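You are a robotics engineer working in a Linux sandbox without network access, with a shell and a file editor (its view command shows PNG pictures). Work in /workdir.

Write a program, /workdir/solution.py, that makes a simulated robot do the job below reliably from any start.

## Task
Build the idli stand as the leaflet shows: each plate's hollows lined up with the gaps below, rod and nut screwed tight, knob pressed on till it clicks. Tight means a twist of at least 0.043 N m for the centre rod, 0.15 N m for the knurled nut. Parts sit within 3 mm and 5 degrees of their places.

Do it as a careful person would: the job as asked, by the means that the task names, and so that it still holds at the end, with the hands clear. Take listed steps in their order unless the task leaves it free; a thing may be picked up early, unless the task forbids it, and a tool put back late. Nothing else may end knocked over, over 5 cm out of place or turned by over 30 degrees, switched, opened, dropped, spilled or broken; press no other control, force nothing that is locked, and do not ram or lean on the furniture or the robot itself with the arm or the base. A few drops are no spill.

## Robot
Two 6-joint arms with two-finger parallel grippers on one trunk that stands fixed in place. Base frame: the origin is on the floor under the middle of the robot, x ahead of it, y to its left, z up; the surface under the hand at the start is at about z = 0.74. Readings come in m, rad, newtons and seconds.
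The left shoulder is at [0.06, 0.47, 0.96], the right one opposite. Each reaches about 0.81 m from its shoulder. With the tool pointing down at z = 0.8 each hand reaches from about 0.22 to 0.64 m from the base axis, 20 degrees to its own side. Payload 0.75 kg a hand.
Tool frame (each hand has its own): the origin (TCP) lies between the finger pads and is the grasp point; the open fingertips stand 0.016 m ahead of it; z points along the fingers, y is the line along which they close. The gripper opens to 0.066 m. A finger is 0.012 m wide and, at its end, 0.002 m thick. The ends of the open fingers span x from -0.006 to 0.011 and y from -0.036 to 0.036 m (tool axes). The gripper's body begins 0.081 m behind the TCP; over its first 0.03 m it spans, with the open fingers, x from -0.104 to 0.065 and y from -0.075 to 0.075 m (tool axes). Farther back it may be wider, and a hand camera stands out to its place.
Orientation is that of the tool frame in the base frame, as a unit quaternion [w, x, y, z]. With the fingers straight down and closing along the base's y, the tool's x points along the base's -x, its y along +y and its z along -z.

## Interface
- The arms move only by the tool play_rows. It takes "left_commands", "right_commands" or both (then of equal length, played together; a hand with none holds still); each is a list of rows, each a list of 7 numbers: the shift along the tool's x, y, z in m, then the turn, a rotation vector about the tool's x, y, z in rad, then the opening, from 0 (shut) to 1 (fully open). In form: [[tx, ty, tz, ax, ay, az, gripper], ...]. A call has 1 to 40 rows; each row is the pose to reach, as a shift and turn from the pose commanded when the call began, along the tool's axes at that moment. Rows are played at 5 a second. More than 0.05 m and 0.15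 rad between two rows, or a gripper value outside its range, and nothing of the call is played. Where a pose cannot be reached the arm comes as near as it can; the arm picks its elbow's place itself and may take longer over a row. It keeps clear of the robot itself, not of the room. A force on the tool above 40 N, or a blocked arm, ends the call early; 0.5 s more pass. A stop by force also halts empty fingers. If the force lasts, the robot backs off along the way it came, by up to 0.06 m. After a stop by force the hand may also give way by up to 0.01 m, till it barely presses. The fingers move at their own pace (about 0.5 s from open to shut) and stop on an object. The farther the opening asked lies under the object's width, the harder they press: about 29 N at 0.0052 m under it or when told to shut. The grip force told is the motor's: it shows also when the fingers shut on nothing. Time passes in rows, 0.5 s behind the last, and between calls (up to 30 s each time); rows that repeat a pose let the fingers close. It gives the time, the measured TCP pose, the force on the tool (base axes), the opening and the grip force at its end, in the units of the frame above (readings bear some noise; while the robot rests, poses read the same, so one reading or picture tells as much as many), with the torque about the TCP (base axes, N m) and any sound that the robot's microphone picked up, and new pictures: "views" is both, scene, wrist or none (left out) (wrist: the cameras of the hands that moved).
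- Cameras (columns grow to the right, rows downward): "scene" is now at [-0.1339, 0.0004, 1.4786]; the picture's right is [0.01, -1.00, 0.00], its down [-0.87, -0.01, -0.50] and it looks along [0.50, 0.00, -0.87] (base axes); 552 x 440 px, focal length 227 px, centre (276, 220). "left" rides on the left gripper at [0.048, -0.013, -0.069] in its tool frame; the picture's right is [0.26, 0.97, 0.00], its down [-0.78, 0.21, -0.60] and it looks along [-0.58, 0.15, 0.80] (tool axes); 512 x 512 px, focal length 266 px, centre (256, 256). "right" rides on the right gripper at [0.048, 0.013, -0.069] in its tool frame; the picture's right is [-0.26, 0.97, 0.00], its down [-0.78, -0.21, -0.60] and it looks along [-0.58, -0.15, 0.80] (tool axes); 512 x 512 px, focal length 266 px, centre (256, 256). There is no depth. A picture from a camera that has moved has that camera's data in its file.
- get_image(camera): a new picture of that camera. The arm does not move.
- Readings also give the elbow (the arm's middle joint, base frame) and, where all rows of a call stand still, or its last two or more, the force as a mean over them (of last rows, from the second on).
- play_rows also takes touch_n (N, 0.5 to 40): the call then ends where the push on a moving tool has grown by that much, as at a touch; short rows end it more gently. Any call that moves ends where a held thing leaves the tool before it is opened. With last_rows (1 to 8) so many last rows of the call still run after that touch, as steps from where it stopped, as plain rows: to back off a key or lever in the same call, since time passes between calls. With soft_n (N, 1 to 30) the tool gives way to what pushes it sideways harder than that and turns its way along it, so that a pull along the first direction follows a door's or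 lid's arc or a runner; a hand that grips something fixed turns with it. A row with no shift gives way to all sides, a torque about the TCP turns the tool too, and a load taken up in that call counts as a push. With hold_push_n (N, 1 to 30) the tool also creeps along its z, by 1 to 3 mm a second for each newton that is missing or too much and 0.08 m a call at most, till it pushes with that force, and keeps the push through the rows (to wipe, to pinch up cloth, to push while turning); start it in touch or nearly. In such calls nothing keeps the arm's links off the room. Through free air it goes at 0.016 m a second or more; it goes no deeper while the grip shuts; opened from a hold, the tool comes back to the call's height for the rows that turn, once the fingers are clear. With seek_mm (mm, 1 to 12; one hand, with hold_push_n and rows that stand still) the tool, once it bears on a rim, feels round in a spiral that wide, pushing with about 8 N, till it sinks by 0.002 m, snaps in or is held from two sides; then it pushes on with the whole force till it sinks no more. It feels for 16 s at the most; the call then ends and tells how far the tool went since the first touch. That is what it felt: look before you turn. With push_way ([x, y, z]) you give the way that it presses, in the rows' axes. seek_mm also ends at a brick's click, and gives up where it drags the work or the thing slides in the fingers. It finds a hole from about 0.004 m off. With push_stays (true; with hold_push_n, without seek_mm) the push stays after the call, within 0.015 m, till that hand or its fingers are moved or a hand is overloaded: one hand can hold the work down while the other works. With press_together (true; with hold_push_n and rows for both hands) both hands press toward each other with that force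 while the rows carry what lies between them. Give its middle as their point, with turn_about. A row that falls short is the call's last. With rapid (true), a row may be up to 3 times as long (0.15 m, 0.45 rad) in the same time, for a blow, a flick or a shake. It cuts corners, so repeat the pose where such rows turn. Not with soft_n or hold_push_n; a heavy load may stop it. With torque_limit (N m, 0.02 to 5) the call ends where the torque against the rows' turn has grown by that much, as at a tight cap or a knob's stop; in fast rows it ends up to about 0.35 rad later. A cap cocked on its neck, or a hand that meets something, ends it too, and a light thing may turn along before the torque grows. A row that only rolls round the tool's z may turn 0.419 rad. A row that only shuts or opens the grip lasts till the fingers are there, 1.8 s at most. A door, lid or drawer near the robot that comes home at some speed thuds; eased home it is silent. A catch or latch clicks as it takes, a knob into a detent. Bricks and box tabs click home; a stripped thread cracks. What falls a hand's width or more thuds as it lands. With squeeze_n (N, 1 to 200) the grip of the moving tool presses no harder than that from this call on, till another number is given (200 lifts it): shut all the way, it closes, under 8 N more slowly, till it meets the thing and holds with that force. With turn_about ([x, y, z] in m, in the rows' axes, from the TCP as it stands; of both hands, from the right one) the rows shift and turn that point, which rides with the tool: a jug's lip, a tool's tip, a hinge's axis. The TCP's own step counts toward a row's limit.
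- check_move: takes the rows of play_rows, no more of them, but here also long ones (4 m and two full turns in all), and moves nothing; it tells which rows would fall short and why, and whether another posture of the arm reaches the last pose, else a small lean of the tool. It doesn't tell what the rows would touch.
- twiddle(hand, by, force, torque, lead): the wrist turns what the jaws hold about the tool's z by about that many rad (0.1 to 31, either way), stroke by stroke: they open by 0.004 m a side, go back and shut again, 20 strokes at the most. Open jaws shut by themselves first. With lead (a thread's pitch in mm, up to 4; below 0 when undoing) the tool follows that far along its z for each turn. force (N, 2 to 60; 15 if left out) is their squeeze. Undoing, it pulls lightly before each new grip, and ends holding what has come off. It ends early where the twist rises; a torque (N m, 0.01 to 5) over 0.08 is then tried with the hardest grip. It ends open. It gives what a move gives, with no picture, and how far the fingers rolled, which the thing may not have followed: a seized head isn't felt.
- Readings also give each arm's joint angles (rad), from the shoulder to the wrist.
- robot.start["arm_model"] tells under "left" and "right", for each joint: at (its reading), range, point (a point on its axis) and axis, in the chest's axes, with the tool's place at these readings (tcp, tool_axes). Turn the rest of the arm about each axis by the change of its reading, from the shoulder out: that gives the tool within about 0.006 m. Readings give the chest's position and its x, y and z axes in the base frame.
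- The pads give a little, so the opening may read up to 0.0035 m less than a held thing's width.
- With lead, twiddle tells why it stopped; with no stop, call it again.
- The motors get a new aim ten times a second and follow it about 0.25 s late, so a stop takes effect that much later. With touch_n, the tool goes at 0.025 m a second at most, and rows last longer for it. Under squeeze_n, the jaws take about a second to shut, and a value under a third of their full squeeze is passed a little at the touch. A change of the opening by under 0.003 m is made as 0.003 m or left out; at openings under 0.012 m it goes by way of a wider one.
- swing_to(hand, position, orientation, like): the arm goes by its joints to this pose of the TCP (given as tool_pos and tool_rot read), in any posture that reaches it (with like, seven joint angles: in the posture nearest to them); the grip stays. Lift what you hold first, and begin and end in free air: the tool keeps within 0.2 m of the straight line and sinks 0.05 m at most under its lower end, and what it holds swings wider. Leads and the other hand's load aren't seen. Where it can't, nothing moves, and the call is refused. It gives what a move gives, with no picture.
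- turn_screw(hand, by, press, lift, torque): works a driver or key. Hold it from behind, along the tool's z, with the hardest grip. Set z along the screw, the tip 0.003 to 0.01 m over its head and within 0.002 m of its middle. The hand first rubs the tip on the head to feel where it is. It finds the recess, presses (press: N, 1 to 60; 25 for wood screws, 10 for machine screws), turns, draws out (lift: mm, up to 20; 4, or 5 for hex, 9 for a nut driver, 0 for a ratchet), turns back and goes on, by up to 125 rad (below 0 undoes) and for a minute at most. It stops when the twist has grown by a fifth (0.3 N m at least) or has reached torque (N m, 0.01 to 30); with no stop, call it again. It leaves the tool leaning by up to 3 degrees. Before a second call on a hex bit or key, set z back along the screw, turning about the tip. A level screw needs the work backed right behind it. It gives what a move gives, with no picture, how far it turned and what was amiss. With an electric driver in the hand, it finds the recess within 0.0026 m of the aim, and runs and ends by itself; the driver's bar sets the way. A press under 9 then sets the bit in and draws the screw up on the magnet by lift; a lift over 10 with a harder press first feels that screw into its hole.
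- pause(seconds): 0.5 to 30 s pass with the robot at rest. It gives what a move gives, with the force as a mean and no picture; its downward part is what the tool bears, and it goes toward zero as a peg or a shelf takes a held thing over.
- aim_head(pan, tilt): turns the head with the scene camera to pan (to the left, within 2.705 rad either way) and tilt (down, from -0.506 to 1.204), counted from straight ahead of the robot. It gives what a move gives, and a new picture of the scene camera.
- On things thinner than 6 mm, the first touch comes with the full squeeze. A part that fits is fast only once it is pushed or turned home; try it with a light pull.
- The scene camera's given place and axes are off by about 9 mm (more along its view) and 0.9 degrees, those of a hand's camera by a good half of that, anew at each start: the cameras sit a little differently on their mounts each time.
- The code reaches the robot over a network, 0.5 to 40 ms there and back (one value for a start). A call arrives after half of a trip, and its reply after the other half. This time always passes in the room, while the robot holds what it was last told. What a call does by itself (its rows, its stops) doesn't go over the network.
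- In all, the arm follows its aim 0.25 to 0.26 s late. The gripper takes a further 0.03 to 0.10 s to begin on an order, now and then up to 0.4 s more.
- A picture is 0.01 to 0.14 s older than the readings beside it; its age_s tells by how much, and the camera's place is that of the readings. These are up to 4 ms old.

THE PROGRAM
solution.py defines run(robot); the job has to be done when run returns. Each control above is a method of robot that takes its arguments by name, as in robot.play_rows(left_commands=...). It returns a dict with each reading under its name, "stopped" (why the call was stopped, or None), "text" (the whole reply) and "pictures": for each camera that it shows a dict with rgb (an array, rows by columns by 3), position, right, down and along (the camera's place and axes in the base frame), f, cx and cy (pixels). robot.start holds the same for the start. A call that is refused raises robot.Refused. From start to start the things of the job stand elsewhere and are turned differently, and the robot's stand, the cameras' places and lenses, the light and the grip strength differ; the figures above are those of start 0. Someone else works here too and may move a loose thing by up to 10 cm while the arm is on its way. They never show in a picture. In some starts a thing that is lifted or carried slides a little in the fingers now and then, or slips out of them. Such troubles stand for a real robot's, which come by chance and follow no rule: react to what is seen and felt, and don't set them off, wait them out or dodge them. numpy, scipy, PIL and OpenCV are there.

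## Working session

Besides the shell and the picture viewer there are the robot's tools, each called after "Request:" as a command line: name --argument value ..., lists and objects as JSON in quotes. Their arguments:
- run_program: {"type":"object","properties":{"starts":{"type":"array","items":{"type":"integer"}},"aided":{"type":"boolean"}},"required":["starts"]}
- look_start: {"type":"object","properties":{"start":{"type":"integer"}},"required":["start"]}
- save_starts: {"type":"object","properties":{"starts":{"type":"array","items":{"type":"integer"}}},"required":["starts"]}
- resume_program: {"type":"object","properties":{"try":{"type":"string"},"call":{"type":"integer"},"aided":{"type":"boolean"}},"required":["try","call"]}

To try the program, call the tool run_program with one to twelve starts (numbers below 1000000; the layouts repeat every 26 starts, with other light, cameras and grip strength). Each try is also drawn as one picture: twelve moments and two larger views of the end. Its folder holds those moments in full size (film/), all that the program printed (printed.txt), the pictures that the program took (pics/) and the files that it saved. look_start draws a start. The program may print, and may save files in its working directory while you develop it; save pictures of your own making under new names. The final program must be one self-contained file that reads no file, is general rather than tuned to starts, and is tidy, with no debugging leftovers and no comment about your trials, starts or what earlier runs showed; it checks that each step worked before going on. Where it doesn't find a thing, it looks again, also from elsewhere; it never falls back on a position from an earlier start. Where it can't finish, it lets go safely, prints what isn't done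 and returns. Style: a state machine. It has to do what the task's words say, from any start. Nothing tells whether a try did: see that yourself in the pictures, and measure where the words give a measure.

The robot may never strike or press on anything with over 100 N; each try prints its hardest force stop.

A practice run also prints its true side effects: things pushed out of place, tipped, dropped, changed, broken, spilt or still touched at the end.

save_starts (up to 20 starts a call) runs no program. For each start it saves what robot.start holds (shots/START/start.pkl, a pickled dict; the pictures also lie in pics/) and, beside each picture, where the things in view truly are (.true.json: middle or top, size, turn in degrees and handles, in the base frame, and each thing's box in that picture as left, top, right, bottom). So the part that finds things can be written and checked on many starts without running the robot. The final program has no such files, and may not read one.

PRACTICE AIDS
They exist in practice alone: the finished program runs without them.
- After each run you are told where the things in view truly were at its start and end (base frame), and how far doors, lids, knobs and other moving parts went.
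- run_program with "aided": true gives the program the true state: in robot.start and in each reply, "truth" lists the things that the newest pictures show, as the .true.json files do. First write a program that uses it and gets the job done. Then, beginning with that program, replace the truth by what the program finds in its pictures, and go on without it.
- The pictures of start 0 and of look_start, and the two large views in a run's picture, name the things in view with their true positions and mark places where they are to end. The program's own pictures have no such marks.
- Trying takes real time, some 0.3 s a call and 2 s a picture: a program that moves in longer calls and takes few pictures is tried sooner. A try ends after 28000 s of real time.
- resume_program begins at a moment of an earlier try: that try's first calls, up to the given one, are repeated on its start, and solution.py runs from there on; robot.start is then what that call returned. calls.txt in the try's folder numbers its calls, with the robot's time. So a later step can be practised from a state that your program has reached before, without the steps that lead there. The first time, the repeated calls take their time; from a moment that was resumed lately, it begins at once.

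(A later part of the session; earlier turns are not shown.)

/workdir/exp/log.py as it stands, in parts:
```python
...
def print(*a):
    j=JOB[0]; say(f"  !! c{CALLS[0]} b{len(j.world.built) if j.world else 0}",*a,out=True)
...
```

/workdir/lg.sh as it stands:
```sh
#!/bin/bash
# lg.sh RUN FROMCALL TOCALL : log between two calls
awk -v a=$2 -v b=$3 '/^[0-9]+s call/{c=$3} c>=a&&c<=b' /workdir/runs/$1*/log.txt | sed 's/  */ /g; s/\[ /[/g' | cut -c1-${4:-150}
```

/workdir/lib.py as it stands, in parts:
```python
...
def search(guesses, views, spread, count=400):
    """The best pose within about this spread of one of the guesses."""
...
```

Request:
run_program --starts '[0,1,3,4,6,7,8,9,11,12]' --aided true

```text
start 0: the program ran to its end; ended at 2253 s after 1041 calls; force stops 0; side effects: none; picture: runs/038_start0/film.png
truly, at the start (base frame, m): three-legged stand foot middle [0.522, 0.0, 0.766], turned -90.0 degrees; idli plate middle [0.581, 0.35, 0.764], turned -80.0 degrees; spacer sleeve middle [0.439, 0.229, 0.759], turned 120.0 degrees; idli plate middle [0.387, 0.417, 0.762], turned -154.0 degrees; spacer sleeve middle [0.371, 0.175, 0.759], turned -36.0 degrees; idli plate middle [0.582, 0.167, 0.764], turned -172.0 degrees; spacer sleeve middle [0.343, -0.117, 0.759], turned -90.0 degrees; idli plate middle [0.667, -0.344, 0.762], turned -83.0 degrees; spacer sleeve middle [0.315, 0.06, 0.747], turned 15.0 degrees; idli plate middle [0.39, -0.419, 0.762], turned -24.0 degrees; spacer sleeve middle [0.367, -0.012, 0.759], turned -143.0 degrees; wide washer middle [0.495, -0.135, 0.763], turned -90.0 degrees; centre rod middle [0.395, 0.125, 0.845], turned -90.0 degrees; knurled nut middle [0.418, 0.025, 0.758], turned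 -167.0 degrees; black lifting knob middle [0.675, -0.134, 0.753], turned -150.0 degrees; green work board middle [0.495, 0.0, 0.755], turned -90.0 degrees
truly, at the end (base frame, m): idli plate middle [0.388, -0.097, 0.791], turned -153.0 degrees; idli plate middle [0.388, -0.097, 0.903], turned -153.0 degrees; idli plate middle [0.388, -0.097, 0.819], turned -93.0 degrees; idli plate middle [0.388, -0.097, 0.847], turned -152.0 degrees; spacer sleeve middle [0.388, -0.097, 0.922], turned -107.0 degrees; idli plate middle [0.388, -0.096, 0.875], turned -93.0 degrees; wide washer middle [0.388, -0.097, 0.931], turned -58.0 degrees; centre rod middle [0.388, -0.097, 0.865], turned -73.0 degrees; knurled nut middle [0.388, -0.097, 0.938], turned -158.0 degrees; black lifting knob middle [0.388, -0.097, 0.96], turned -119.0 degrees
  !! c247 b2 SCREW: the right arm was stopped: stopped in row 14 (right hand): the held thing left the tool; the commanded pose is now the measured one
  !! c514 b5 THREAD: the sleeve doesn't sit where it belongs
END built 15 calls 1041 pics 130 clock 2253 cpu 184

start 1: the program ran to its end; ended at 1440 s after 632 calls; force stops 0; side effects: none; picture: runs/038_start1/film.png
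truly, at the start (base frame, m): three-legged stand foot middle [0.514, 0.028, 0.766], turned 179.0 degrees; idli plate middle [0.529, 0.4, 0.764], turned -80.0 degrees; spacer sleeve middle [0.316, 0.208, 0.759], turned -3.0 degrees; idli plate middle [0.357, 0.394, 0.764], turned -15.0 degrees; spacer sleeve middle [0.301, 0.123, 0.759], turned -98.0 degrees; idli plate middle [0.52, 0.225, 0.764], turned -50.0 degrees; spacer sleeve middle [0.4, -0.172, 0.759], turned 3.0 degrees; idli plate middle [0.568, -0.307, 0.764], turned -109.0 degrees; spacer sleeve middle [0.322, 0.074, 0.759], turned 135.0 degrees; idli plate middle [0.326, -0.38, 0.761], turned -146.0 degrees; spacer sleeve middle [0.338, 0.013, 0.759], turned -91.0 degrees; wide washer middle [0.447, -0.086, 0.763], turned -90.0 degrees; centre rod middle [0.345, 0.174, 0.845], turned -90.0 degrees; knurled nut middle [0.625, -0.114, 0.752], turned -57.0 degrees; black lifting knob middle [0.374, -0.08, 0.765], turned -37.0 degrees; green work board middle [0.446, 0.049, 0.755], turned -90.0 degrees
truly, at the end (base frame, m): idli plate middle [0.441, 0.084, 0.791], turned 51.0 degrees; spacer sleeve middle [0.316, 0.208, 0.759], turned -3.0 degrees; idli plate middle [0.357, 0.394, 0.764], turned -15.0 degrees; idli plate middle [0.492, 0.237, 0.764], turned -51.0 degrees; idli plate middle [0.568, -0.307, 0.764], turned -109.0 degrees; idli plate middle [0.326, -0.381, 0.761], turned -144.0 degrees; wide washer middle [0.447, -0.086, 0.763], turned -90.0 degrees; centre rod middle [0.441, 0.085, 0.865], turned -91.0 degrees; black lifting knob middle [0.374, -0.08, 0.765], turned -37.0 degrees
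  !! c321 b3 THREAD: the sleeve doesn't sit where it belongs
  !! c363 b3 THREAD: the sleeve doesn't sit where it belongs
  !! c417 b3 THREAD: the sleeve doesn't sit where it belongs
  !! c462 b3 THREAD: the sleeve doesn't sit where it belongs
  !! c522 b3 THREAD: the sleeve doesn't sit where it belongs
  !! c577 b3 THREAD: the sleeve doesn't sit where it belongs
  !! c627 b3 THREAD: the sleeve doesn't sit where it belongs
  !! c627 b3 Not done: sleeve not put on, plate not put on, sleeve not put on, plate not put on, sleeve not put on, plate not put on, sleeve not put on, plate not put on, sleeve not put on, washer not put on, nut not put on, knob not put on
END built 3 calls 632 pics 73 clock 1440 cpu 140

start 3: the program ran to its end; ended at 10542 s after 6607 calls; force stops 0; side effects: idli plate2 is still touched; picture: runs/038_start3/film.png
truly, at the start (base frame, m): three-legged stand foot middle [0.523, -0.106, 0.766], turned -89.0 degrees; idli plate middle [0.577, 0.244, 0.764], turned -79.0 degrees; spacer sleeve middle [0.315, 0.003, 0.747], turned -153.0 degrees; idli plate middle [0.373, 0.301, 0.763], turned 113.0 degrees; spacer sleeve middle [0.342, -0.101, 0.759], turned 6.0 degrees; idli plate middle [0.568, 0.069, 0.764], turned -49.0 degrees; idli plate middle [0.63, -0.521, 0.762], turned -62.0 degrees; spacer sleeve middle [0.369, -0.339, 0.759], turned 80.0 degrees; idli plate middle [0.401, -0.546, 0.761], turned -86.0 degrees; spacer sleeve middle [0.404, -0.427, 0.759], turned -87.0 degrees; wide washer middle [0.497, -0.242, 0.763], turned -89.0 degrees; centre rod middle [0.394, 0.017, 0.845], turned -89.0 degrees; knurled nut middle [0.562, -0.211, 0.758], turned 152.0 degrees; black lifting knob middle [0.379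, -0.222, 0.765], turned -126.0 degrees; green work board middle [0.496, -0.107, 0.755], turned -89.0 degrees
truly, at the end (base frame, m): three-legged stand foot middle [0.468, -0.114, 0.766], turned -60.0 degrees; idli plate middle [0.58, 0.242, 0.764], turned -79.0 degrees; idli plate middle [0.373, 0.302, 0.762], turned 115.0 degrees; idli plate middle [0.273, 0.5, 1.07], turned 90.0 degrees; spacer sleeve middle [0.676, -0.113, 0.748], turned 91.0 degrees; idli plate middle [0.635, -0.519, 0.762], turned -65.0 degrees; spacer sleeve middle [0.371, -0.341, 0.759], turned 80.0 degrees; idli plate middle [0.404, -0.546, 0.758], turned -112.0 degrees; spacer sleeve middle [0.406, -0.429, 0.759], turned -87.0 degrees; wide washer middle [0.5, -0.243, 0.763], turned -89.0 degrees; centre rod middle [0.397, 0.015, 0.845], turned -89.0 degrees; knurled nut middle [0.564, -0.213, 0.758], turned 152.0 degrees; black lifting knob middle [0.381, -0.224, 0.765], turned -126.0 degrees
  !! c72 b0 SET_DOWN: the right arm was stopped: stopped in row 7 (right hand): the held thing left the tool; the commanded pose is now the measured one
  !! c121 b0 SET_DOWN: no clear way for the right arm
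  !! c1210 b0 PICK: the left arm was stopped: stopped in row 6 (left hand): the held thing left the tool; the commanded pose is now the measured one
  !! c2354 b0 PICK: the left arm was stopped: stopped in row 5 (left hand): the held thing left the tool; the commanded pose is now the measured one
  !! c3004 b0 PICK: the left arm was stopped: stopped in row 6 (left hand): the held thing left the tool; the commanded pose is now the measured one
  !! c4866 b0 PICK: the left arm was stopped: stopped in row 5 (left hand): the held thing left the tool; the commanded pose is now the measured one
  !! c6596 b0 PICK: the left arm was stopped: stopped in row 6 (left hand): the held thing left the tool; the commanded pose is now the measured one
  !! c6596 b0 Not done: foot not put on, rod not put on, plate not put on, sleeve not put on, plate not put on, sleeve not put on, plate not put on, sleeve not put on, plate not put on, sleeve not put on, plate not put on, sleeve not put on, washer not put on, nut not put on, knob not put on
END built 0 calls 6607 pics 813 clock 10542 cpu 1099

start 4: the program ran to its end; ended at 2153 s after 1022 calls; force stops 0; side effects: none; picture: runs/038_start4/film.png
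truly, at the start (base frame, m): three-legged stand foot middle [0.461, -0.01, 0.766], turned 92.0 degrees; idli plate middle [0.531, 0.35, 0.764], turned -80.0 degrees; spacer sleeve middle [0.328, 0.068, 0.759], turned -39.0 degrees; idli plate middle [0.339, 0.422, 0.762], turned -88.0 degrees; spacer sleeve middle [0.377, -0.085, 0.759], turned 107.0 degrees; idli plate middle [0.52, 0.175, 0.764], turned -50.0 degrees; spacer sleeve middle [0.261, -0.208, 0.747], turned -180.0 degrees; idli plate middle [0.58, -0.413, 0.764], turned 127.0 degrees; spacer sleeve middle [0.308, -0.171, 0.759], turned -11.0 degrees; idli plate middle [0.334, -0.368, 0.764], turned 23.0 degrees; spacer sleeve middle [0.337, -0.072, 0.759], turned 147.0 degrees; wide washer middle [0.445, -0.135, 0.763], turned -90.0 degrees; centre rod middle [0.345, 0.125, 0.845], turned -90.0 degrees; knurled nut middle [0.402, -0.15, 0.758], turned 87.0 degrees; black lifting knob middle [0.566, -0.071, 0.765], turned -50.0 degrees; green work board middle [0.445, 0.0, 0.755], turned -90.0 degrees
truly, at the end (base frame, m): idli plate middle [0.357, 0.065, 0.791], turned -106.0 degrees; idli plate middle [0.357, 0.065, 0.903], turned 131.0 degrees; idli plate middle [0.357, 0.065, 0.819], turned -47.0 degrees; idli plate middle [0.357, 0.065, 0.847], turned -107.0 degrees; idli plate middle [0.357, 0.065, 0.875], turned -168.0 degrees; knurled nut middle [0.357, 0.065, 0.938], turned -60.0 degrees; black lifting knob middle [0.357, 0.065, 0.96], turned -64.0 degrees
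  !! c259 b2 THREAD: the plate doesn't sit where it belongs
  !! c382 b4 THREAD: the plate doesn't sit where it belongs
  !! c520 b6 THREAD: the plate doesn't sit where it belongs
END built 15 calls 1022 pics 114 clock 2153 cpu 181

start 6: the program ran to its end; ended at 2234 s after 1046 calls; force stops 0; side effects: none; picture: runs/038_start6/film.png
truly, at the start (base frame, m): three-legged stand foot middle [0.484, -0.063, 0.766], turned -103.0 degrees; idli plate middle [0.541, 0.364, 0.764], turned 84.0 degrees; spacer sleeve middle [0.39, 0.115, 0.759], turned 3.0 degrees; idli plate middle [0.343, 0.357, 0.764], turned 170.0 degrees; spacer sleeve middle [0.288, -0.116, 0.759], turned -154.0 degrees; idli plate middle [0.52, 0.136, 0.764], turned -49.0 degrees; spacer sleeve middle [0.364, 0.161, 0.759], turned 130.0 degrees; idli plate middle [0.609, -0.401, 0.763], turned -15.0 degrees; spacer sleeve middle [0.629, -0.24, 0.747], turned 52.0 degrees; idli plate middle [0.334, -0.365, 0.764], turned -24.0 degrees; spacer sleeve middle [0.342, -0.121, 0.759], turned -25.0 degrees; wide washer middle [0.449, -0.175, 0.763], turned -89.0 degrees; centre rod middle [0.346, 0.083, 0.845], turned -89.0 degrees; knurled nut middle [0.319, -0.056, 0.758], turned 66.0 degrees; black lifting knob middle [0.665, -0.11, 0.753], turned -57.0 degrees; green work board middle [0.447, -0.04, 0.755], turned -89.0 degrees
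truly, at the end (base frame, m): idli plate middle [0.327, 0.015, 0.819], turned 47.0 degrees; idli plate middle [0.328, 0.015, 0.903], turned -133.0 degrees; idli plate middle [0.328, 0.015, 0.847], turned 107.0 degrees; idli plate middle [0.327, 0.016, 0.791], turned 108.0 degrees; idli plate middle [0.328, 0.015, 0.875], turned 48.0 degrees; knurled nut middle [0.327, 0.015, 0.938], turned 57.0 degrees; black lifting knob middle [0.327, 0.015, 0.96], turned 46.0 degrees
  !! c557 b9 THREAD: there is no way to place the sleeve
  !! c664 b11 PICK: the right arm was stopped: stopped in row 5 (right hand): the held thing left the tool; the commanded pose is now the measured one
  !! c711 b11 PICK: the sleeve is not where it was
END built 15 calls 1046 pics 150 clock 2234 cpu 209

start 7: the program did not end by itself; ended at 128 s after 48 calls; force stops 0; side effects: none; picture: runs/038_start7/film.png
truly, at the start (base frame, m): three-legged stand foot middle [0.472, -0.1, 0.766], turned -90.0 degrees; idli plate middle [0.531, 0.25, 0.764], turned -80.0 degrees; spacer sleeve middle [0.388, -0.038, 0.759], turned -95.0 degrees; idli plate middle [0.359, 0.245, 0.764], turned -15.0 degrees; spacer sleeve middle [0.289, 0.111, 0.759], turned -27.0 degrees; idli plate middle [0.52, 0.075, 0.764], turned -50.0 degrees; spacer sleeve middle [0.309, 0.034, 0.759], turned 44.0 degrees; idli plate middle [0.514, -0.5, 0.764], turned -164.0 degrees; spacer sleeve middle [0.26, -0.188, 0.748], turned 94.0 degrees; idli plate middle [0.338, -0.456, 0.764], turned -1.0 degrees; spacer sleeve middle [0.582, -0.269, 0.759], turned -163.0 degrees; wide washer middle [0.445, -0.235, 0.763], turned -90.0 degrees; centre rod middle [0.345, 0.025, 0.845], turned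 -90.0 degrees; knurled nut middle [0.525, -0.202, 0.758], turned -20.0 degrees; black lifting knob middle [0.323, -0.075, 0.765], turned -68.0 degrees; green work board middle [0.445, -0.1, 0.755], turned -90.0 degrees
truly, at the end (base frame, m): three-legged stand foot middle [0.472, -0.1, 0.766], turned -90.0 degrees; idli plate middle [0.531, 0.25, 0.764], turned -80.0 degrees; idli plate middle [0.359, 0.245, 0.764], turned -15.0 degrees; idli plate middle [0.52, 0.075, 0.764], turned -50.0 degrees; idli plate middle [0.514, -0.5, 0.764], turned -164.0 degrees; idli plate middle [0.338, -0.456, 0.764], turned -1.0 degrees; spacer sleeve middle [0.582, -0.269, 0.759], turned -163.0 degrees; centre rod middle [0.345, 0.025, 0.845], turned -90.0 degrees; knurled nut middle [0.525, -0.202, 0.758], turned -20.0 degrees; black lifting knob middle [0.323, -0.075, 0.765], turned -68.0 degrees; green work board middle [0.445, -0.1, 0.755], turned -90.0 degrees; idli stand leaflet middle [0.804, 0.029, 0.873], turned -107.0 degrees

start 8: the program did not end by itself; ended at 131 s after 48 calls; force stops 0; side effects: none; picture: runs/038_start8/film.png
truly, at the start (base frame, m): three-legged stand foot middle [0.466, -0.089, 0.766], turned -6.0 degrees; idli plate middle [0.625, 0.277, 0.764], turned -80.0 degrees; spacer sleeve middle [0.351, 0.11, 0.748], turned 90.0 degrees; idli plate middle [0.453, 0.271, 0.764], turned -15.0 degrees; spacer sleeve middle [0.547, 0.1, 0.759], turned -138.0 degrees; idli plate middle [0.634, -0.075, 0.764], turned 93.0 degrees; spacer sleeve middle [0.406, -0.004, 0.759], turned 66.0 degrees; idli plate middle [0.665, -0.459, 0.764], turned 23.0 degrees; spacer sleeve middle [0.699, -0.231, 0.759], turned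 127.0 degrees; idli plate middle [0.428, -0.456, 0.764], turned -64.0 degrees; spacer sleeve middle [0.653, -0.21, 0.759], turned -53.0 degrees; wide washer middle [0.54, -0.209, 0.763], turned -90.0 degrees; centre rod middle [0.44, 0.051, 0.845], turned -90.0 degrees; knurled nut middle [0.646, -0.316, 0.758], turned 120.0 degrees; black lifting knob middle [0.482, -0.322, 0.765], turned 95.0 degrees; green work board middle [0.54, -0.074, 0.755], turned -90.0 degrees
truly, at the end (base frame, m): three-legged stand foot middle [0.466, -0.089, 0.766], turned -6.0 degrees; idli plate middle [0.625, 0.277, 0.764], turned -80.0 degrees; idli plate middle [0.453, 0.271, 0.764], turned -15.0 degrees; spacer sleeve middle [0.547, 0.1, 0.759], turned -138.0 degrees; idli plate middle [0.634, -0.075, 0.764], turned 93.0 degrees; idli plate middle [0.665, -0.459, 0.764], turned 23.0 degrees; spacer sleeve middle [0.699, -0.231, 0.759], turned 127.0 degrees; idli plate middle [0.428, -0.456, 0.764], turned -64.0 degrees; spacer sleeve middle [0.653, -0.21, 0.759], turned -53.0 degrees; centre rod middle [0.44, 0.051, 0.845], turned -90.0 degrees; knurled nut middle [0.646, -0.316, 0.758], turned 120.0 degrees; black lifting knob middle [0.482, -0.322, 0.765], turned 95.0 degrees; green work board middle [0.54, -0.074, 0.755], turned -90.0 degrees

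start 9: the program did not end by itself; ended at 115 s after 44 calls; force stops 0; side effects: none; picture: runs/038_start9/film.png
truly, at the start (base frame, m): three-legged stand foot middle [0.501, -0.016, 0.766], turned -100.0 degrees; idli plate middle [0.583, 0.364, 0.764], turned -80.0 degrees; spacer sleeve middle [0.642, 0.176, 0.759], turned 179.0 degrees; idli plate middle [0.393, 0.366, 0.764], turned -69.0 degrees; spacer sleeve middle [0.388, -0.015, 0.759], turned -44.0 degrees; idli plate middle [0.532, 0.179, 0.764], turned -2.0 degrees; spacer sleeve middle [0.428, 0.223, 0.759], turned 133.0 degrees; idli plate middle [0.648, -0.272, 0.763], turned -65.0 degrees; spacer sleeve middle [0.443, -0.133, 0.759], turned 149.0 degrees; idli plate middle [0.396, -0.397, 0.763], turned -71.0 degrees; spacer sleeve middle [0.31, -0.024, 0.747], turned -142.0 degrees; wide washer middle [0.499, -0.121, 0.763], turned -90.0 degrees; centre rod middle [0.398, 0.139, 0.845], turned -90.0 degrees; knurled nut middle [0.315, -0.189, 0.754], turned 89.0 degrees; black lifting knob middle [0.632, 0.009, 0.765], turned -96.0 degrees; green work board middle [0.499, 0.014, 0.755], turned -90.0 degrees
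truly, at the end (base frame, m): three-legged stand foot middle [0.501, -0.016, 0.766], turned -100.0 degrees; idli plate middle [0.583, 0.364, 0.764], turned -80.0 degrees; spacer sleeve middle [0.642, 0.176, 0.759], turned 179.0 degrees; idli plate middle [0.393, 0.366, 0.764], turned -69.0 degrees; spacer sleeve middle [0.388, -0.015, 0.759], turned -44.0 degrees; idli plate middle [0.532, 0.179, 0.764], turned -2.0 degrees; idli plate middle [0.648, -0.272, 0.763], turned -65.0 degrees; spacer sleeve middle [0.443, -0.133, 0.759], turned 149.0 degrees; idli plate middle [0.396, -0.397, 0.763], turned -71.0 degrees; spacer sleeve middle [0.31, -0.024, 0.747], turned -142.0 degrees; wide washer middle [0.499, -0.121, 0.763], turned -90.0 degrees; centre rod middle [0.398, 0.139, 0.845], turned -90.0 degrees; knurled nut middle [0.315, -0.189, 0.754], turned 89.0 degrees; black lifting knob middle [0.632, 0.009, 0.765], turned -96.0 degrees; green work board middle [0.499, 0.014, 0.755], turned -90.0 degrees

start 11: the program ran to its end; ended at 1961 s after 915 calls; force stops 0; side effects: none; picture: runs/038_start11/film.png
truly, at the start (base frame, m): three-legged stand foot middle [0.459, 0.022, 0.766], turned 93.0 degrees; idli plate middle [0.531, 0.4, 0.764], turned -80.0 degrees; spacer sleeve middle [0.321, 0.042, 0.759], turned -32.0 degrees; idli plate middle [0.359, 0.395, 0.764], turned -15.0 degrees; spacer sleeve middle [0.366, -0.018, 0.759], turned -119.0 degrees; idli plate middle [0.515, 0.198, 0.764], turned 75.0 degrees; spacer sleeve middle [0.253, -0.152, 0.748], turned -95.0 degrees; idli plate middle [0.626, -0.309, 0.76], turned -6.0 degrees; spacer sleeve middle [0.402, -0.192, 0.759], turned 149.0 degrees; idli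 plate middle [0.389, -0.36, 0.763], turned -86.0 degrees; spacer sleeve middle [0.501, -0.218, 0.759], turned 19.0 degrees; wide washer middle [0.445, -0.085, 0.763], turned -90.0 degrees; centre rod middle [0.345, 0.175, 0.845], turned -90.0 degrees; knurled nut middle [0.624, -0.184, 0.752], turned 72.0 degrees; black lifting knob middle [0.393, -0.149, 0.765], turned 98.0 degrees; green work board middle [0.445, 0.05, 0.755], turned -90.0 degrees
truly, at the end (base frame, m): idli plate middle [0.33, 0.116, 0.791], turned -162.0 degrees; idli plate middle [0.33, 0.116, 0.903], turned 78.0 degrees; idli plate middle [0.33, 0.116, 0.819], turned 18.0 degrees; idli plate middle [0.33, 0.116, 0.847], turned -44.0 degrees; idli plate middle [0.33, 0.116, 0.875], turned -103.0 degrees; knurled nut middle [0.33, 0.116, 0.938], turned 118.0 degrees; black lifting knob middle [0.33, 0.116, 0.96], turned 9.0 degrees
  !! c692 b13 CHOOSE: no nut is to be seen
END built 15 calls 915 pics 120 clock 1961 cpu 172

start 12: the program ran to its end; ended at 2457 s after 1143 calls; force stops 0; side effects: none; picture: runs/038_start12/film.png
truly, at the start (base frame, m): three-legged stand foot middle [0.546, -0.136, 0.766], turned -172.0 degrees; idli plate middle [0.54, 0.344, 0.761], turned 0.0 degrees; spacer sleeve middle [0.339, 0.099, 0.759], turned -179.0 degrees; idli plate middle [0.333, 0.278, 0.764], turned -104.0 degrees; spacer sleeve middle [0.262, 0.088, 0.748], turned 87.0 degrees; idli plate middle [0.52, 0.075, 0.764], turned -50.0 degrees; idli plate middle [0.621, -0.353, 0.758], turned -142.0 degrees; spacer sleeve middle [0.305, -0.304, 0.759], turned -162.0 degrees; idli plate middle [0.327, -0.534, 0.762], turned 159.0 degrees; spacer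 sleeve middle [0.378, -0.271, 0.759], turned 75.0 degrees; wide washer middle [0.445, -0.235, 0.763], turned -90.0 degrees; centre rod middle [0.345, 0.025, 0.845], turned -90.0 degrees; knurled nut middle [0.463, -0.35, 0.758], turned 127.0 degrees; black lifting knob middle [0.331, -0.174, 0.765], turned 138.0 degrees; green work board middle [0.445, -0.1, 0.755], turned -90.0 degrees
truly, at the end (base frame, m): idli plate middle [0.33, -0.045, 0.791], turned -15.0 degrees; idli plate middle [0.329, -0.045, 0.875], turned 164.0 degrees; spacer sleeve middle [0.329, -0.045, 0.922], turned -62.0 degrees; idli plate middle [0.33, -0.045, 0.819], turned 166.0 degrees; idli plate middle [0.33, -0.045, 0.847], turned -15.0 degrees; idli plate middle [0.33, -0.045, 0.903], turned -15.0 degrees; wide washer middle [0.33, -0.045, 0.931], turned -65.0 degrees; centre rod middle [0.329, -0.045, 0.865], turned -73.0 degrees; knurled nut middle [0.329, -0.045, 0.938], turned 117.0 degrees; black lifting knob middle [0.329, -0.045, 0.96], turned 70.0 degrees
  !! c261 b2 THREAD: a straight move is out of reach
  !! c343 b3 THREAD: the sleeve doesn't sit where it belongs
  !! c394 b3 THREAD: a straight move is out of reach
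  !! c444 b3 THREAD: a straight move is out of reach
  !! c529 b4 THREAD: the plate doesn't sit where it belongs
  !! c852 b11 THREAD: the sleeve doesn't sit where it belongs
  !! c900 b11 THREAD: the sleeve doesn't sit where it belongs
END built 15 calls 1143 pics 136 clock 2457 cpu 213
```

```bash
cd /workdir; dmesg 2>/dev/null | tail -3; for s in 1 4 0 12; do echo "== $s"; grep -B5 "doesn't sit" runs/038_start$s/log.txt | sed 's/  */ /g; s/\[ /[/g' | cut -c1-170 | grep -v "^--" | head -13; done
```

```text
== 1
 lower z945.9 False [-1.1 0.1 17.3] free0.6 968:3/3 963:4/4
 lower z945.9 False [-0.5 0.8 11. ] free0.6 957:3/4
 lower z945.9 True [0.5 1.1 -0.2] free0.6 948:1/3 946:0/2
 lower z825.9 False [0.3 1.2 97.6] free0.6 923:3/4
 lower z816.9 False [0.3 1.2 106.6] free0.6
 !! c321 b3 THREAD: the sleeve doesn't sit where it belongs
 lower z946.4 False [-0.6 1.1 22.2] free-0.9 969:3/3
 lower z946.4 False [0. 1.7 3.1] free-0.9 957:-2/-0 955:2/3 950:2/3
 lower z946.4 True [-0.7 0.1 -0.8] free-0.9
 lower z826.4 False [-0.7 1.5 100.2] free-0.9 927:4/3
 lower z817.4 False [-0.7 1.5 109.2] free-0.9
 !! c363 b3 THREAD: the sleeve doesn't sit where it belongs
 lower z971.2 True [-0.4 0. -1.2] free0.3 973:2/1 973:4/2 970:3/2
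== 4
 lower z946.9 False [0.4 -0.2 7.9] free-2.3 955:4/2
 lower z946.9 False [0.3 -0.7 1.8] free-2.3 949:3/0 949:4/2
 lower z946.9 True [0.6 -0.8 -1.6] free-2.3
 lower z813.9 False [0.4 -1.2 111.5] free-2.3 925:5/2
 lower z804.9 False [0.4 -1.2 120.5] free-2.3
 !! c259 b2 THREAD: the plate doesn't sit where it belongs
 lower z947.9 False [-0.3 -0.7 18.2] free-1.2 966:4/3
 lower z947.9 False [-0.3 -0.5 6. ] free-1.2 959:3/2 954:4/2
 lower z947.9 True [-0.3 -0.7 -0.2] free-1.2 949:2/1 949:3/1 948:4/3
 lower z842.9 False [-0.3 -0.7 104.8] free-1.2
 lower z833.9 False [-0.3 -0.7 113.8] free-1.2
 !! c382 b4 THREAD: the plate doesn't sit where it belongs
 lower z948.3 False [-0.2 0.4 11.1] free-2.0 959:4/3
== 0
 lower z946.6 False [-0.3 0.5 15.8] free-1.3 968:2/3 962:2/4
 lower z946.6 False [0.2 0.2 10.1] free-1.3 957:2/3
 lower z946.6 True [-0.1 0.1 0.3] free-1.3 950:2/3 948:2/2 947:2/3
 lower z854.6 False [-0.1 0.1 92.3] free-1.3
 lower z845.6 False [-0.1 0.1 101.3] free-1.3
 !! c514 b5 THREAD: the sleeve doesn't sit where it belongs
== 12
 lower z945.1 False [-0.6 -0.1 16. ] free-1.7 961:3/1
 lower z945.1 False [-0.7 -0.5 10.3] free-1.7 955:3/3
 lower z945.1 True [-1.1 -0.4 0.1] free-1.7 945:-1/-0
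 lower z825.1 False [-0.6 -0.9 101.4] free-1.7 926:5/5
 lower z816.1 False [-0.6 -0.9 110.4] free-1.7
 !! c343 b3 THREAD: the sleeve doesn't sit where it belongs
 lower z974.2 True [0.6 0.2 0.1] free-0.8 975:1/2 974:2/3
 lower z948.2 False [-0.1 -0.3 8.8] free-0.8 969:2/3 964:3/2 957:2/3
 lower z948.2 True [0. -0.6 0.3] free-0.8 950:1/1 949:2/2
 lower z843.2 False [0.4 -0.5 55.7] free-0.8 921:-1/-0 899:2/4
 lower z834.2 False [0.4 -0.5 64.7] free-0.8
 !! c529 b4 THREAD: the plate doesn't sit where it belongs
 lower z940.8 False [-1.9 -2. 17.5] free-2.1
```

```bash
cd /workdir
cat > t.py <<'E'
import re,glob,numpy as np
for f in sorted(glob.glob('runs/038*/log.txt')):
    P=[];fr=[]
    for l in open(f):
        if 'lower' not in l: continue
        S=[tuple(map(float,m)) for m in re.findall(r'(\d+):(-?\d+)/(-?\d+)',l)]
        for a,b in zip(S,S[1:]):
            cmd=(a[0]-a[1])-(b[0]-b[1])
            if cmd>=5 and a[0]-b[0]>.85*cmd and b[0]>790: P.append(b[1:])
    if P:
        P=np.array(P); print(f[5:16],len(P),'lag',np.percentile(P[:,0],[5,50,95,100]),'push',np.percentile(P[:,1],[5,50,95,100]))
E
python3 t.py; grep -A1 "lower" runs/038_start11/log.txt | grep -B1 "grip" | grep lower | sed 's/  */ /g; s/\[ /[/g' | cut -c1-130; grep -h lower runs/038_start6/log.txt | sed -n 20,32p | sed 's/  */ /g; s/\[ /[/g' | cut -c1-130
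```

```text
038_start0/ 42 lag [-1.    1.    3.95  6.  ] push [0. 3. 4. 4.]
038_start1/ 14 lag [0.   2.   6.35 7.  ] push [1. 2. 5. 5.]
038_start11 40 lag [-1.05  1.    3.    4.  ] push [0.95 3.   4.05 5.  ]
038_start12 60 lag [-1.  1.  3.  3.] push [0.  2.5 4.  4. ]
038_start3/ 2 lag [-3. -3. -3. -3.] push [1.1 2.  2.9 3. ]
038_start4/ 40 lag [-3.  1.  3.  3.] push [0.95 3.   4.   4.  ]
038_start6/ 43 lag [0. 1. 3. 3.] push [1. 3. 4. 5.]
 lower z771.1 False [0.5 -1.6 0.9] free0.1 776:-0/-0 773:-0/1 773:2/11 772:3/11
 lower z792.0 False [1.3 1.9 2.3] free2.0 797:0/-2 797:3/2 795:3/1 794:4/3 794:6/4
 lower z942.3 False [-0.1 -1.3 0.6] free2.5 956:0/2 951:-1/1 946:-0/1 943:1/4 943:3/5
 lower z804.9 False [1.1 -0.1 4.6] free0.9 810:1/1 810:4/3 810:6/5
 lower z816.1 False [0.5 0.9 5.2] free3.4 821:1/2 821:4/3 821:6/4 821:8/5 821:10/7
 lower z833.7 False [0.5 0.1 5. ] free1.5 840:1/1 839:2/5
 lower z846.5 False [0.4 0. 5.5] free3.0 852:2/5 852:4/7
 lower z861.7 False [1.3 2.2 5.5] free4.3 870:1/3 867:1/4 867:4/5 867:6/7 867:8/7 867:10/8
 lower z874.1 False [1. 1.3 5.6] free-0.0 880:2/6 880:5/5
 lower z890.7 False [0.5 0.2 5.5] free0.6 899:3/2 896:4/4
 lower z901.8 False [-0.3 0.1 4.8] free1.8 907:1/2 907:4/7
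 lower z919.7 False [0.2 -0.7 5.3] free1.5 927:1/2 925:2/9
 lower z921.4 False [0.6 1.6 5.5] free3.6 927:2/5 927:5/6 927:6/8
 lower z939.1 False [0.5 1.3 5.1] free-0.3 944:1/7 944:4/9
 lower z952.5 False [0.2 0.6 4.2] free3.1 957:6/4 957:8/6 957:10/6 957:12/7
 lower z976.0 False [0.3 0.3 4.3] free2.5 980:-2/3 980:1/5 980:4/8
 lower z846.1 False [-0.9 -1.2 4.9] free2.8 852:2/3 851:4/7
 lower z974.7 True [0.6 0.2 -1.2] free-1.2 980:-1/-1 978:1/3 976:1/2 974:1/2
 lower z948.7 True [0.2 -0.8 0.1] free-1.2 968:1/2 961:0/1 956:1/2 950:1/2 949:2/3
 lower z871.7 True [-0.1 -0.4 0.4] free-1.2 923:1/2 897:0/2 872:0/2
 lower z862.7 False [0. -0.5 5.6] free-1.2 868:-1/3 868:2/4
 lower z973.6 True [0.1 1.2 0.1] free2.4 981:1/1 979:1/1 977:3/4 976:4/3 974:3/3
 lower z947.6 True [-0.4 1.3 -1.1] free2.4 968:3/4 961:2/2 955:3/5 951:3/3 948:3/3 946:3/3
 lower z883.6 True [-0.3 1.7 -1.2] free2.4 921:2/3 896:3/3 887:3/4 882:1/1
 lower z874.6 False [0.2 2.3 4.7] free2.4 881:2/2 879:4/7
 lower z975.2 True [-0.1 -0.4 -2. ] free3.1 984:3/0 980:2/2 978:3/3 977:3/3 973:2/2
 lower z949.2 True [-0.3 0.4 -2.2] free3.1 969:3/4 962:3/3 957:3/4 951:2/3 950:3/1 947:2/4
 lower z900.2 True [-0.3 0.6 -1.6] free3.1 923:3/3 903:3/3 901:3/3 899:2/2
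 lower z891.2 False [0. 1.3 4.9] free3.1 897:4/3 896:5/5 896:7/7
```

```bash
cd /workdir; grep -B12 "out of reach" runs/038_start12/log.txt | sed 's/  */ /g; s/\[ /[/g' | cut -c1-140 | grep -v "settle\|pic\|saw\|grip" | head -40; echo; ./lg.sh 038_start0 195 250 140 | grep -v settle | tail -32
```

```text
584s call 235 THREAD built 2
 travel miss [-1.2 -1.5 -5.9]
 hold [7.3 -0. 11.9] by [0.3 -0. -0.6] [-0.4 0.3 -0.3] m0.13 ERR [0.1 -3.9] dy-0 tt1 z[0.963, 0.99]
 lower z973.0 True [0.6 0.6 -0.3] free0.3 980:1/-3 980:3/3 976:3/2 973:2/2
 lower z947.0 True [0.6 -0.3 0.1] free0.3 968:3/2 961:2/2 954:1/2 948:1/2 947:2/2
 lower z814.0 True [0.8 -1.2 0.4] free0.3 922:2/2 896:0/1 872:2/2 847:2/3 823:3/-0 817:3/0 814:2/-0
 !! c261 b2 THREAD: a straight move is out of reach
--
877s call 370 THREAD built 3
 hold [2.4 -0. 12.2] by [0.5 -0. 0.2] [-0. 0.1 -0. ] m0.40 ERR [-0.7 -3.7] tt175 z[0.979, 0.995]
 lower z967.2 True [-0.4 -0.4 -0. ] free3.0 975:1/-3 972:2/2 970:2/3 967:1/2
 lower z941.2 True [-0.8 -1. -1. ] free3.0 961:1/2 956:2/3 951:3/3 946:4/3 943:4/3 940:2/3
 lower z821.2 True [-1.1 0.1 0. ] free3.0 917:4/3 890:3/4 863:0/-0 837:-0/0 821:0/1
 !! c394 b3 THREAD: a straight move is out of reach
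--
983s call 423 THREAD built 3
 hold [2.4 -0. 12.9] by [0.3 -0. 0.2] [0. -1.5 -0. ] m0.47 ERR [-0.1 -2.5] tt179 z[0.979, 0.995]
 lower z967.9 True [-0.6 0.1 -1.5] free3.1 973:-1/1 970:-2/1 968:-0/3 966:-0/3
 lower z941.9 False [0.1 0.1 17.4] free3.1 960:-1/2 959:5/7
 lower z941.9 True [0.2 0.7 0.1] free3.1 947:-2/3 942:-1/3
 lower z821.9 True [0.3 1.2 -0.6] free3.1 918:-0/3 890:-3/1 867:-1/-0 844:1/2 821:-1/0
 !! c444 b3 THREAD: a straight move is out of reach

620s call 250 SURVEY built 2
 pic 38 r
 pic 39 r
 pic 40 r
 pic 41 r
 pic 42 r
 pic 43 r
 pic 44 r
 pic 45 r
 pic 46 l
 pic 47 l
 pic 48 l
 pic 49 l
 pic 50 l
 pic 51 l
 pic 52 l
 pic 53 l
 pic 54 r
 pic 55 r
 found plate [581.1 167.9 770. ] y0 m0.00
 found plate [578.8 349.9 770. ] y0 m0.00
 found plate [666. -344. 758.] y0 m0.00
 found plate [384.7 419.6 770. ] y0 m0.00
 found plate [386.1 -420.4 770. ] y0 m0.00
 found sleeve [315.3 59.4 747.4] y0 m0.00
 found sleeve [369.1 175.5 759.4] y0 m0.00
 found sleeve [437. 229.7 759.4] y0 m0.00
 found sleeve [514. -358.2 759.4] y0 m0.00
 found sleeve [471.9 -280.3 759.4] y0 m0.00
 found washer [494.1 -135.3 763.3] y-0 m0.64
 found nut [416.6 24.7 759.5] y0 m0.71
 found knob [673.9 -134. 760.4] y-0 m0.20
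```

```bash
cd /workdir; grep "plan " runs/038_start3/log.txt | sed 's/  */ /g; s/\[ /[/g' | cut -c1-150 | sed -n '1,7p;60,62p'; echo; grep "  hold" runs/038_start3/log.txt | sed 's/\[ */[/g; s/  */ /g' | python3 -c "
import sys,re,numpy as np
R=[]
for l in sys.stdin:
    v=re.findall(r'\[([^\]]*)\]',l); R.append([float(x) for x in (v[1]+' '+v[2]).split()]+[float(re.search(r' m(-?[\d.]+)',l)[1])])
R=np.array(R); print(len(R),np.percentile(np.abs(R),[50,90,99],axis=0).round(2)); print(R[np.argsort(-np.abs(R[:,[0,2,4]]).max(1))[:8]])"; ./lg.sh 038_start3 55 125 170 | grep -v "settle\|pic " | head -30
```

```text
 plan right foot [535.5 -106. 774. ] y64 m0.00 pitch 0.78 cost 2.1 
 plan right foot [533.5 -108. 774. ] y64 m0.00 pitch 0.78 cost 2.3 
 plan left plate [569. 68.5 770. ] y0 m0.00 pitch 0.52 cost 0.2 aside plate [573.5 34.6 770. ] y-30 m0.00
 plan left plate [573.1 34.3 770. ] y10 m0.00 pitch 0.52 cost 0.1 aside plate [573.5 34.6 770. ] y10 m0.00
 plan left plate [574.9 33. 770. ] y20 m0.00 pitch 0.52 cost 0.0 aside plate [573.5 34.6 770. ] y20 m0.00
 plan left plate [573.7 33.5 770. ] y20 m0.00 pitch 0.52 cost 0.0 aside plate [573.5 34.6 770. ] y20 m0.00
 plan left plate [574.4 34.4 770. ] y20 m0.00 pitch 0.52 cost 0.0 aside plate [573.5 34.6 770. ] y20 m0.00
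 plan left plate [575.6 33.4 770. ] y20 m0.00 pitch 0.52 cost 0.0 aside plate [573.5 34.6 770. ] y20 m0.00
 plan left plate [574.3 34.3 770. ] y20 m0.00 pitch 0.52 cost 0.0 aside plate [573.5 34.6 770. ] y20 m0.00
 plan left plate [573.2 34.4 770. ] y20 m0.00 pitch 0.52 cost 0.1 aside plate [573.5 34.6 770. ] y20 m0.00

233 [[0.3  0.1  0.2  0.2  0.1  0.2  0.56]
 [0.78 0.1  0.4  0.9  0.4  1.78 0.61]
 [1.6  0.1  0.8  1.6  0.8  2.87 0.63]]
[[ 3.4   0.2   5.8   0.9   0.3   1.9   0.6 ]
 [ 1.6   0.1   3.3   2.1  -0.8   4.3   0.57]
 [-1.9   0.1   0.5   0.3   0.2   0.2   0.4 ]
 [-1.6   0.1  -0.8   0.    0.    0.1   0.53]
 [-1.4   0.1   0.7  -0.4   0.   -0.4   0.63]
 [-1.4   0.1   0.4   0.1  -0.3   0.1   0.6 ]
 [-1.3   0.1   0.4   0.2  -0.2   0.5   0.62]
 [-1.3   0.1  -0.8  -0.2   0.   -0.3   0.42]]
247s call 69 SET_DOWN built 0
 >> stopped in row 7 (right hand): the held thing left the tool; the commanded pose is now the measured one
 !! c72 b0 SET_DOWN: the right arm was stopped: stopped in row 7 (right hand): the held thing left the tool; the commanded pose is now the measured one
252s call 72 RECOVER built 0
 grip 16 z994.7 F[-13.2 -5.6 -3.9] Tz-0.18 gap16.0 fg0.1
255s call 74 SURVEY built 0
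 found plate [576.5 244.6 770. ] y0 m0.00
 found plate [569. 68.5 770. ] y0 m0.00
 found plate [401.7 -545.9 758. ] y0 m0.00
 found plate [633.3 -520.6 770. ] y0 m0.00
 found plate [373.7 303.8 770. ] y0 m0.00
 found foot [533.5 -108. 774. ] y64 m0.00
 found sleeve [315.9 2.9 747.4] y0 m0.00
 found sleeve [368.7 -338.4 759.4] y0 m0.00
 found sleeve [404. -425.9 759.4] y0 m0.00
 found sleeve [343.4 -100.7 759.4] y0 m0.00
 found sleeve [675.6 -112. 747.4] y0 m0.00
 found rod [393.7 18. 902. ] y0 m0.00
 found washer [497.4 -241.4 763.3] y0 m0.78
 found nut [562.2 -210.5 759.5] y-0 m0.76
 found knob [379.5 -222. 772.6] y-0 m0.43
351s call 110 CHOOSE built 0
 plan right foot [533.5 -108. 774. ] y64 m0.00 pitch 0.78 cost 2.3 
351s call 110 PICK built 0
 saw foot [532.2 -107.4 773.8] y62 m0.68 ERR [-0.3 0.1] dy0 tt0 z[0.752, 0.78]
 saw foot [532.3 -107.4 773.6] y62 m0.53 ERR [-0.2 0.1] dy0 tt0 z[0.752, 0.78]
 grip 0 z788.1 F[-8.2 -4.1 3.9] Tz0.01 gap23.1 fg27.1
388s call 121 SET_DOWN built 0
 !! c121 b0 SET_DOWN: no clear way for the right arm
388s call 121 RECOVER built 0
```

```bash
cd /workdir; ./lg.sh 038_start0 150 249 130 | grep -v "pic " | tail -52 | grep -v "grip 18"; grep -h -A12 "PLANT_ROD" runs/038_start{1,4,6,11,12}/log.txt | grep "hold\|stand\|lower\|PLANT" | sed 's/  */ /g; s/\[ /[/g' | cut -c1-125
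```

```text
 settle [-0.5 -0.4 1. ] 0.7deg
 grip 0 z947.0 F[3.1 4.3 0.7] Tz0.00 gap7.1 fg29.0
 roll 5.35 -> 2.69 [377.4 -86.5 945.3] F[-1.2 -1.1 10.4] Tz-0.04 gap7.1 fg28.7
 roll -5.35 -> -2.65 [377.6 -86.4 946.6] F[-0.5 -0.9 -0.4] Tz0.00 gap18.0 fg0.2
 settle [-0.2 -0.4 0.5] 0.3deg
 grip 0 z946.5 F[7.4 9. 0.4] Tz0.03 gap6.8 fg29.3
 roll 5.36 -> 2.69 [377.1 -87.6 944.8] F[0.7 0.8 12.9] Tz-0.04 gap7.1 fg29.1
 roll -5.35 -> -2.66 [377.4 -87.3 945. ] F[1.6 2.9 -0.4] Tz0.01 gap18.0 fg0.0
 settle [-0.5 -0.2 0.8] 0.3deg
 grip 0 z945.1 F[-0.1 -0.2 -0.1] Tz0.00 gap7.0 fg29.0
 roll 5.36 -> 2.69 [377.2 -87.2 943.1] F[-2.8 -4.1 8.6] Tz-0.01 gap7.1 fg29.4
 roll -5.35 -> -2.65 [377.6 -87.1 943.1] F[-2. -3.5 -2.9] Tz0.04 gap18.0 fg0.1
 settle [-0.3 0.4 0.5] 0.4deg
 grip 0 z944.4 F[6.9 8.8 -0.2] Tz0.03 gap7.0 fg29.5
 roll 5.36 -> 2.69 [376.5 -88.6 942.9] F[-6.2 -6.4 7.7] Tz-0.03 gap7.1 fg29.0
 roll -5.36 -> -2.66 [376.8 -88.1 943.1] F[1.1 1.1 -0.8] Tz0.01 gap18.0 fg0.0
 settle [0. 0.5 0.6] 0.4deg
 grip 0 z943.1 F[-0.1 0. 0.1] Tz0.01 gap7.0 fg29.3
 roll 5.37 -> 2.69 [376.5 -87.6 941.5] F[-0.7 -1.1 9.6] Tz-0.02 gap7.1 fg29.7
 roll -5.36 -> -2.67 [376.6 -88. 941.1] F[2. 2.3 -0.4] Tz-0.02 gap18.0 fg0.1
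 settle [0.3 -0.5 -0.7] 0.7deg
 grip 0 z944.2 F[2.5 3. -0.5] Tz0.04 gap7.0 fg29.4
 roll 5.36 -> 2.69 [376.9 -87.7 941.3] F[3.7 4.7 14.3] Tz-0.03 gap7.1 fg28.6
 roll -5.36 -> -2.66 [376.9 -87.2 941.2] F[-2.1 -2.2 -1.2] Tz0.01 gap18.0 fg0.0
 settle [-0. -0.4 0.3] 0.3deg
 grip 0 z941.4 F[-2.9 -3.8 -0.7] Tz0.03 gap7.0 fg28.5
 roll 5.36 -> 2.69 [376.9 -88.1 933.1] F[6.3 6.7 12.2] Tz0.00 gap7.0 fg29.0
 roll -5.36 -> -2.66 [377.2 -87.5 932.9] F[5.4 6.9 1.2] Tz-0.05 gap17.9 fg0.0
 settle [0.2 -0.3 0.3] 0.3deg
 grip 0 z940.4 F[1.5 1.6 2.2] Tz0.01 gap7.0 fg29.1
 roll 5.35 -> 2.69 [377.2 -88.5 933.5] F[-2.1 -3.7 3.1] Tz0.07 gap5.1 fg29.3
 roll -5.33 -> -2.64 [378.3 -89.6 932.8] F[7.5 8.7 1.6] Tz-0.02 gap18.2 fg0.1
 settle [0.6 -0.2 0.9] 0.6deg
 grip 0 z940.2 F[-4.7 -6.6 -0.1] Tz0.03 gap7.0 fg29.0
 >> stopped in row 6 (right hand): the torque grew by the amount asked; the commanded pose is now the measured one
 roll 5.36 -> -0.82 [376.4 -85.4 935.5] F[0.6 -0.9 -0.5] Tz-0.02 gap7.0 fg28.6
 roll -1.84 -> -2.65 [377. -85.5 935.8] F[-0.6 -1.1 -1.3] Tz0.02 gap17.9 fg0.2
 settle [0. 0.3 -0.9] 0.2deg
 grip 0 z942.9 F[6.8 8.8 -0.6] Tz-0.03 gap7.1 fg28.8
 >> stopped in row 14 (right hand): the held thing left the tool; the commanded pose is now the measured one
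 !! c247 b2 SCREW: the right arm was stopped: stopped in row 14 (right hand): the held thing left the tool; the commanded pose is 
615s call 247 RECOVER built 2
 grip 16 z934.1 F[0.9 1.7 -0.3] Tz0.01 gap16.0 fg0.1
302s call 99 PLANT_ROD built 1
 hold [3.7 -0. 12.9] by [-0.1 -0. 0. ] [-0. -0.4 0. ] m0.51 ERR [-1.8 0.1] tt1 z[0.823, 1.008]
 stand foot [433.9 88.6 774. ] y79 m0.52 ERR [-2.5 0.8] dy0 tt0 z[0.752, 0.78] mis0.0
 lower z937.4 False [-0.1 -0.4 10.7] free-2.7 949:1/3 948:2/3
 hold [3.7 -0. 12.9] by [0. -0. 0.] [0. -0. -0.] m0.49 ERR [-2. -0.8] tt0 z[0.824, 1.009]
 stand foot [433.9 88.5 774. ] y79 m0.51 ERR [-2.5 0.8] dy0 tt0 z[0.752, 0.78] mis0.0
 lower z937.4 False [1.7 -3. 7.1] free2.9 949:1/3 948:3/3 945:3/3 945:6/9
316s call 114 PLANT_ROD built 1
 hold [4. -0.1 13.3] by [-0.1 -0.1 0. ] [0.1 -0.6 -0. ] m0.56 ERR [-11. 1.5] tt0 z[0.824, 1.009]
 stand foot [346.6 61.9 774. ] y29 m0.47 ERR [-9.6 1.4] dy0 tt0 z[0.752, 0.78] mis0.0
 lower z937.3 False [0.7 -0.2 5.3] free3.2 946:-3/1 944:-2/2 943:-0/7 943:2/13
 lower z941.5 False [2.3 1.2 1.5] free3.2 954:-3/-1 949:-3/1 943:-3/3 943:2/11 943:3/13
 stand foot [347. 64.7 773.9] y28 m0.54 ERR [-10.1 2. ] dy0 tt0 z[0.752, 0.78] mis0.0
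302s call 113 PLANT_ROD built 1
 hold [4.5 -0. 14. ] by [-0. -0. 0.] [0.1 -0.2 0. ] m0.54 ERR [0.1 -6.2] tt0 z[0.824, 1.009]
 stand foot [325.3 9.8 773.9] y-0 m0.45 ERR [-0.5 -4.5] dy-0 tt0 z[0.752, 0.78] mis0.0
 lower z938.7 False [1. -0.5 4.9] free1.8 949:0/-1 948:2/3 945:3/2 944:4/8
 lower z942.6 False [0. -0.4 0.8] free1.8 954:0/0 949:1/0 943:0/1 943:2/8
 stand foot [326.1 9.4 773.9] y-0 m0.42 ERR [0.4 -4.9] dy-0 tt0 z[0.752, 0.78] mis0.0
370s call 123 PLANT_ROD built 1
 hold [2.9 0. 13.7] by [-0.1 0. 0. ] [-0.1 -0.5 -0. ] m0.55 ERR [-1.9 0.8] tt1 z[0.826, 1.011]
 stand foot [323.5 112.3 773.9] y-1 m0.54 ERR [-2. 1.1] dy0 tt0 z[0.752, 0.78] mis0.0
 lower z938.0 False [1.6 -2.3 5.3] free2.5 949:1/2 947:1/3 944:2/2 943:4/7
 lower z942.3 False [-0.1 -1.3 0.6] free2.5 956:0/2 951:-1/1 946:-0/1 943:1/4 943:3/5
 stand foot [324.4 108.9 773.8] y-1 m0.61 ERR [-2.1 0.5] dy1 tt0 z[0.752, 0.78] mis0.0
339s call 115 PLANT_ROD built 1
 hold [3.1 0. 12.6] by [0. 0. 0.] [-0. -0.1 0. ] m0.48 ERR [0.6 -2.9] tt0 z[0.822, 1.008]
 stand foot [323.7 -43.3 774. ] y-0 m0.57 ERR [-0.1 -2.6] dy-0 tt0 z[0.752, 0.78] mis0.0
 lower z937.0 False [1.1 1. 5.6] free3.1 949:1/3 946:2/3 942:1/4 943:4/8
 lower z941.6 False [-0.4 1.8 0.9] free3.1 953:1/0 948:0/2 942:-0/3 943:2/8
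 stand foot [323.5 -41. 773.9] y-0 m0.54 ERR [-0.3 -2.3] dy-0 tt0 z[0.752, 0.78] mis0.0
```

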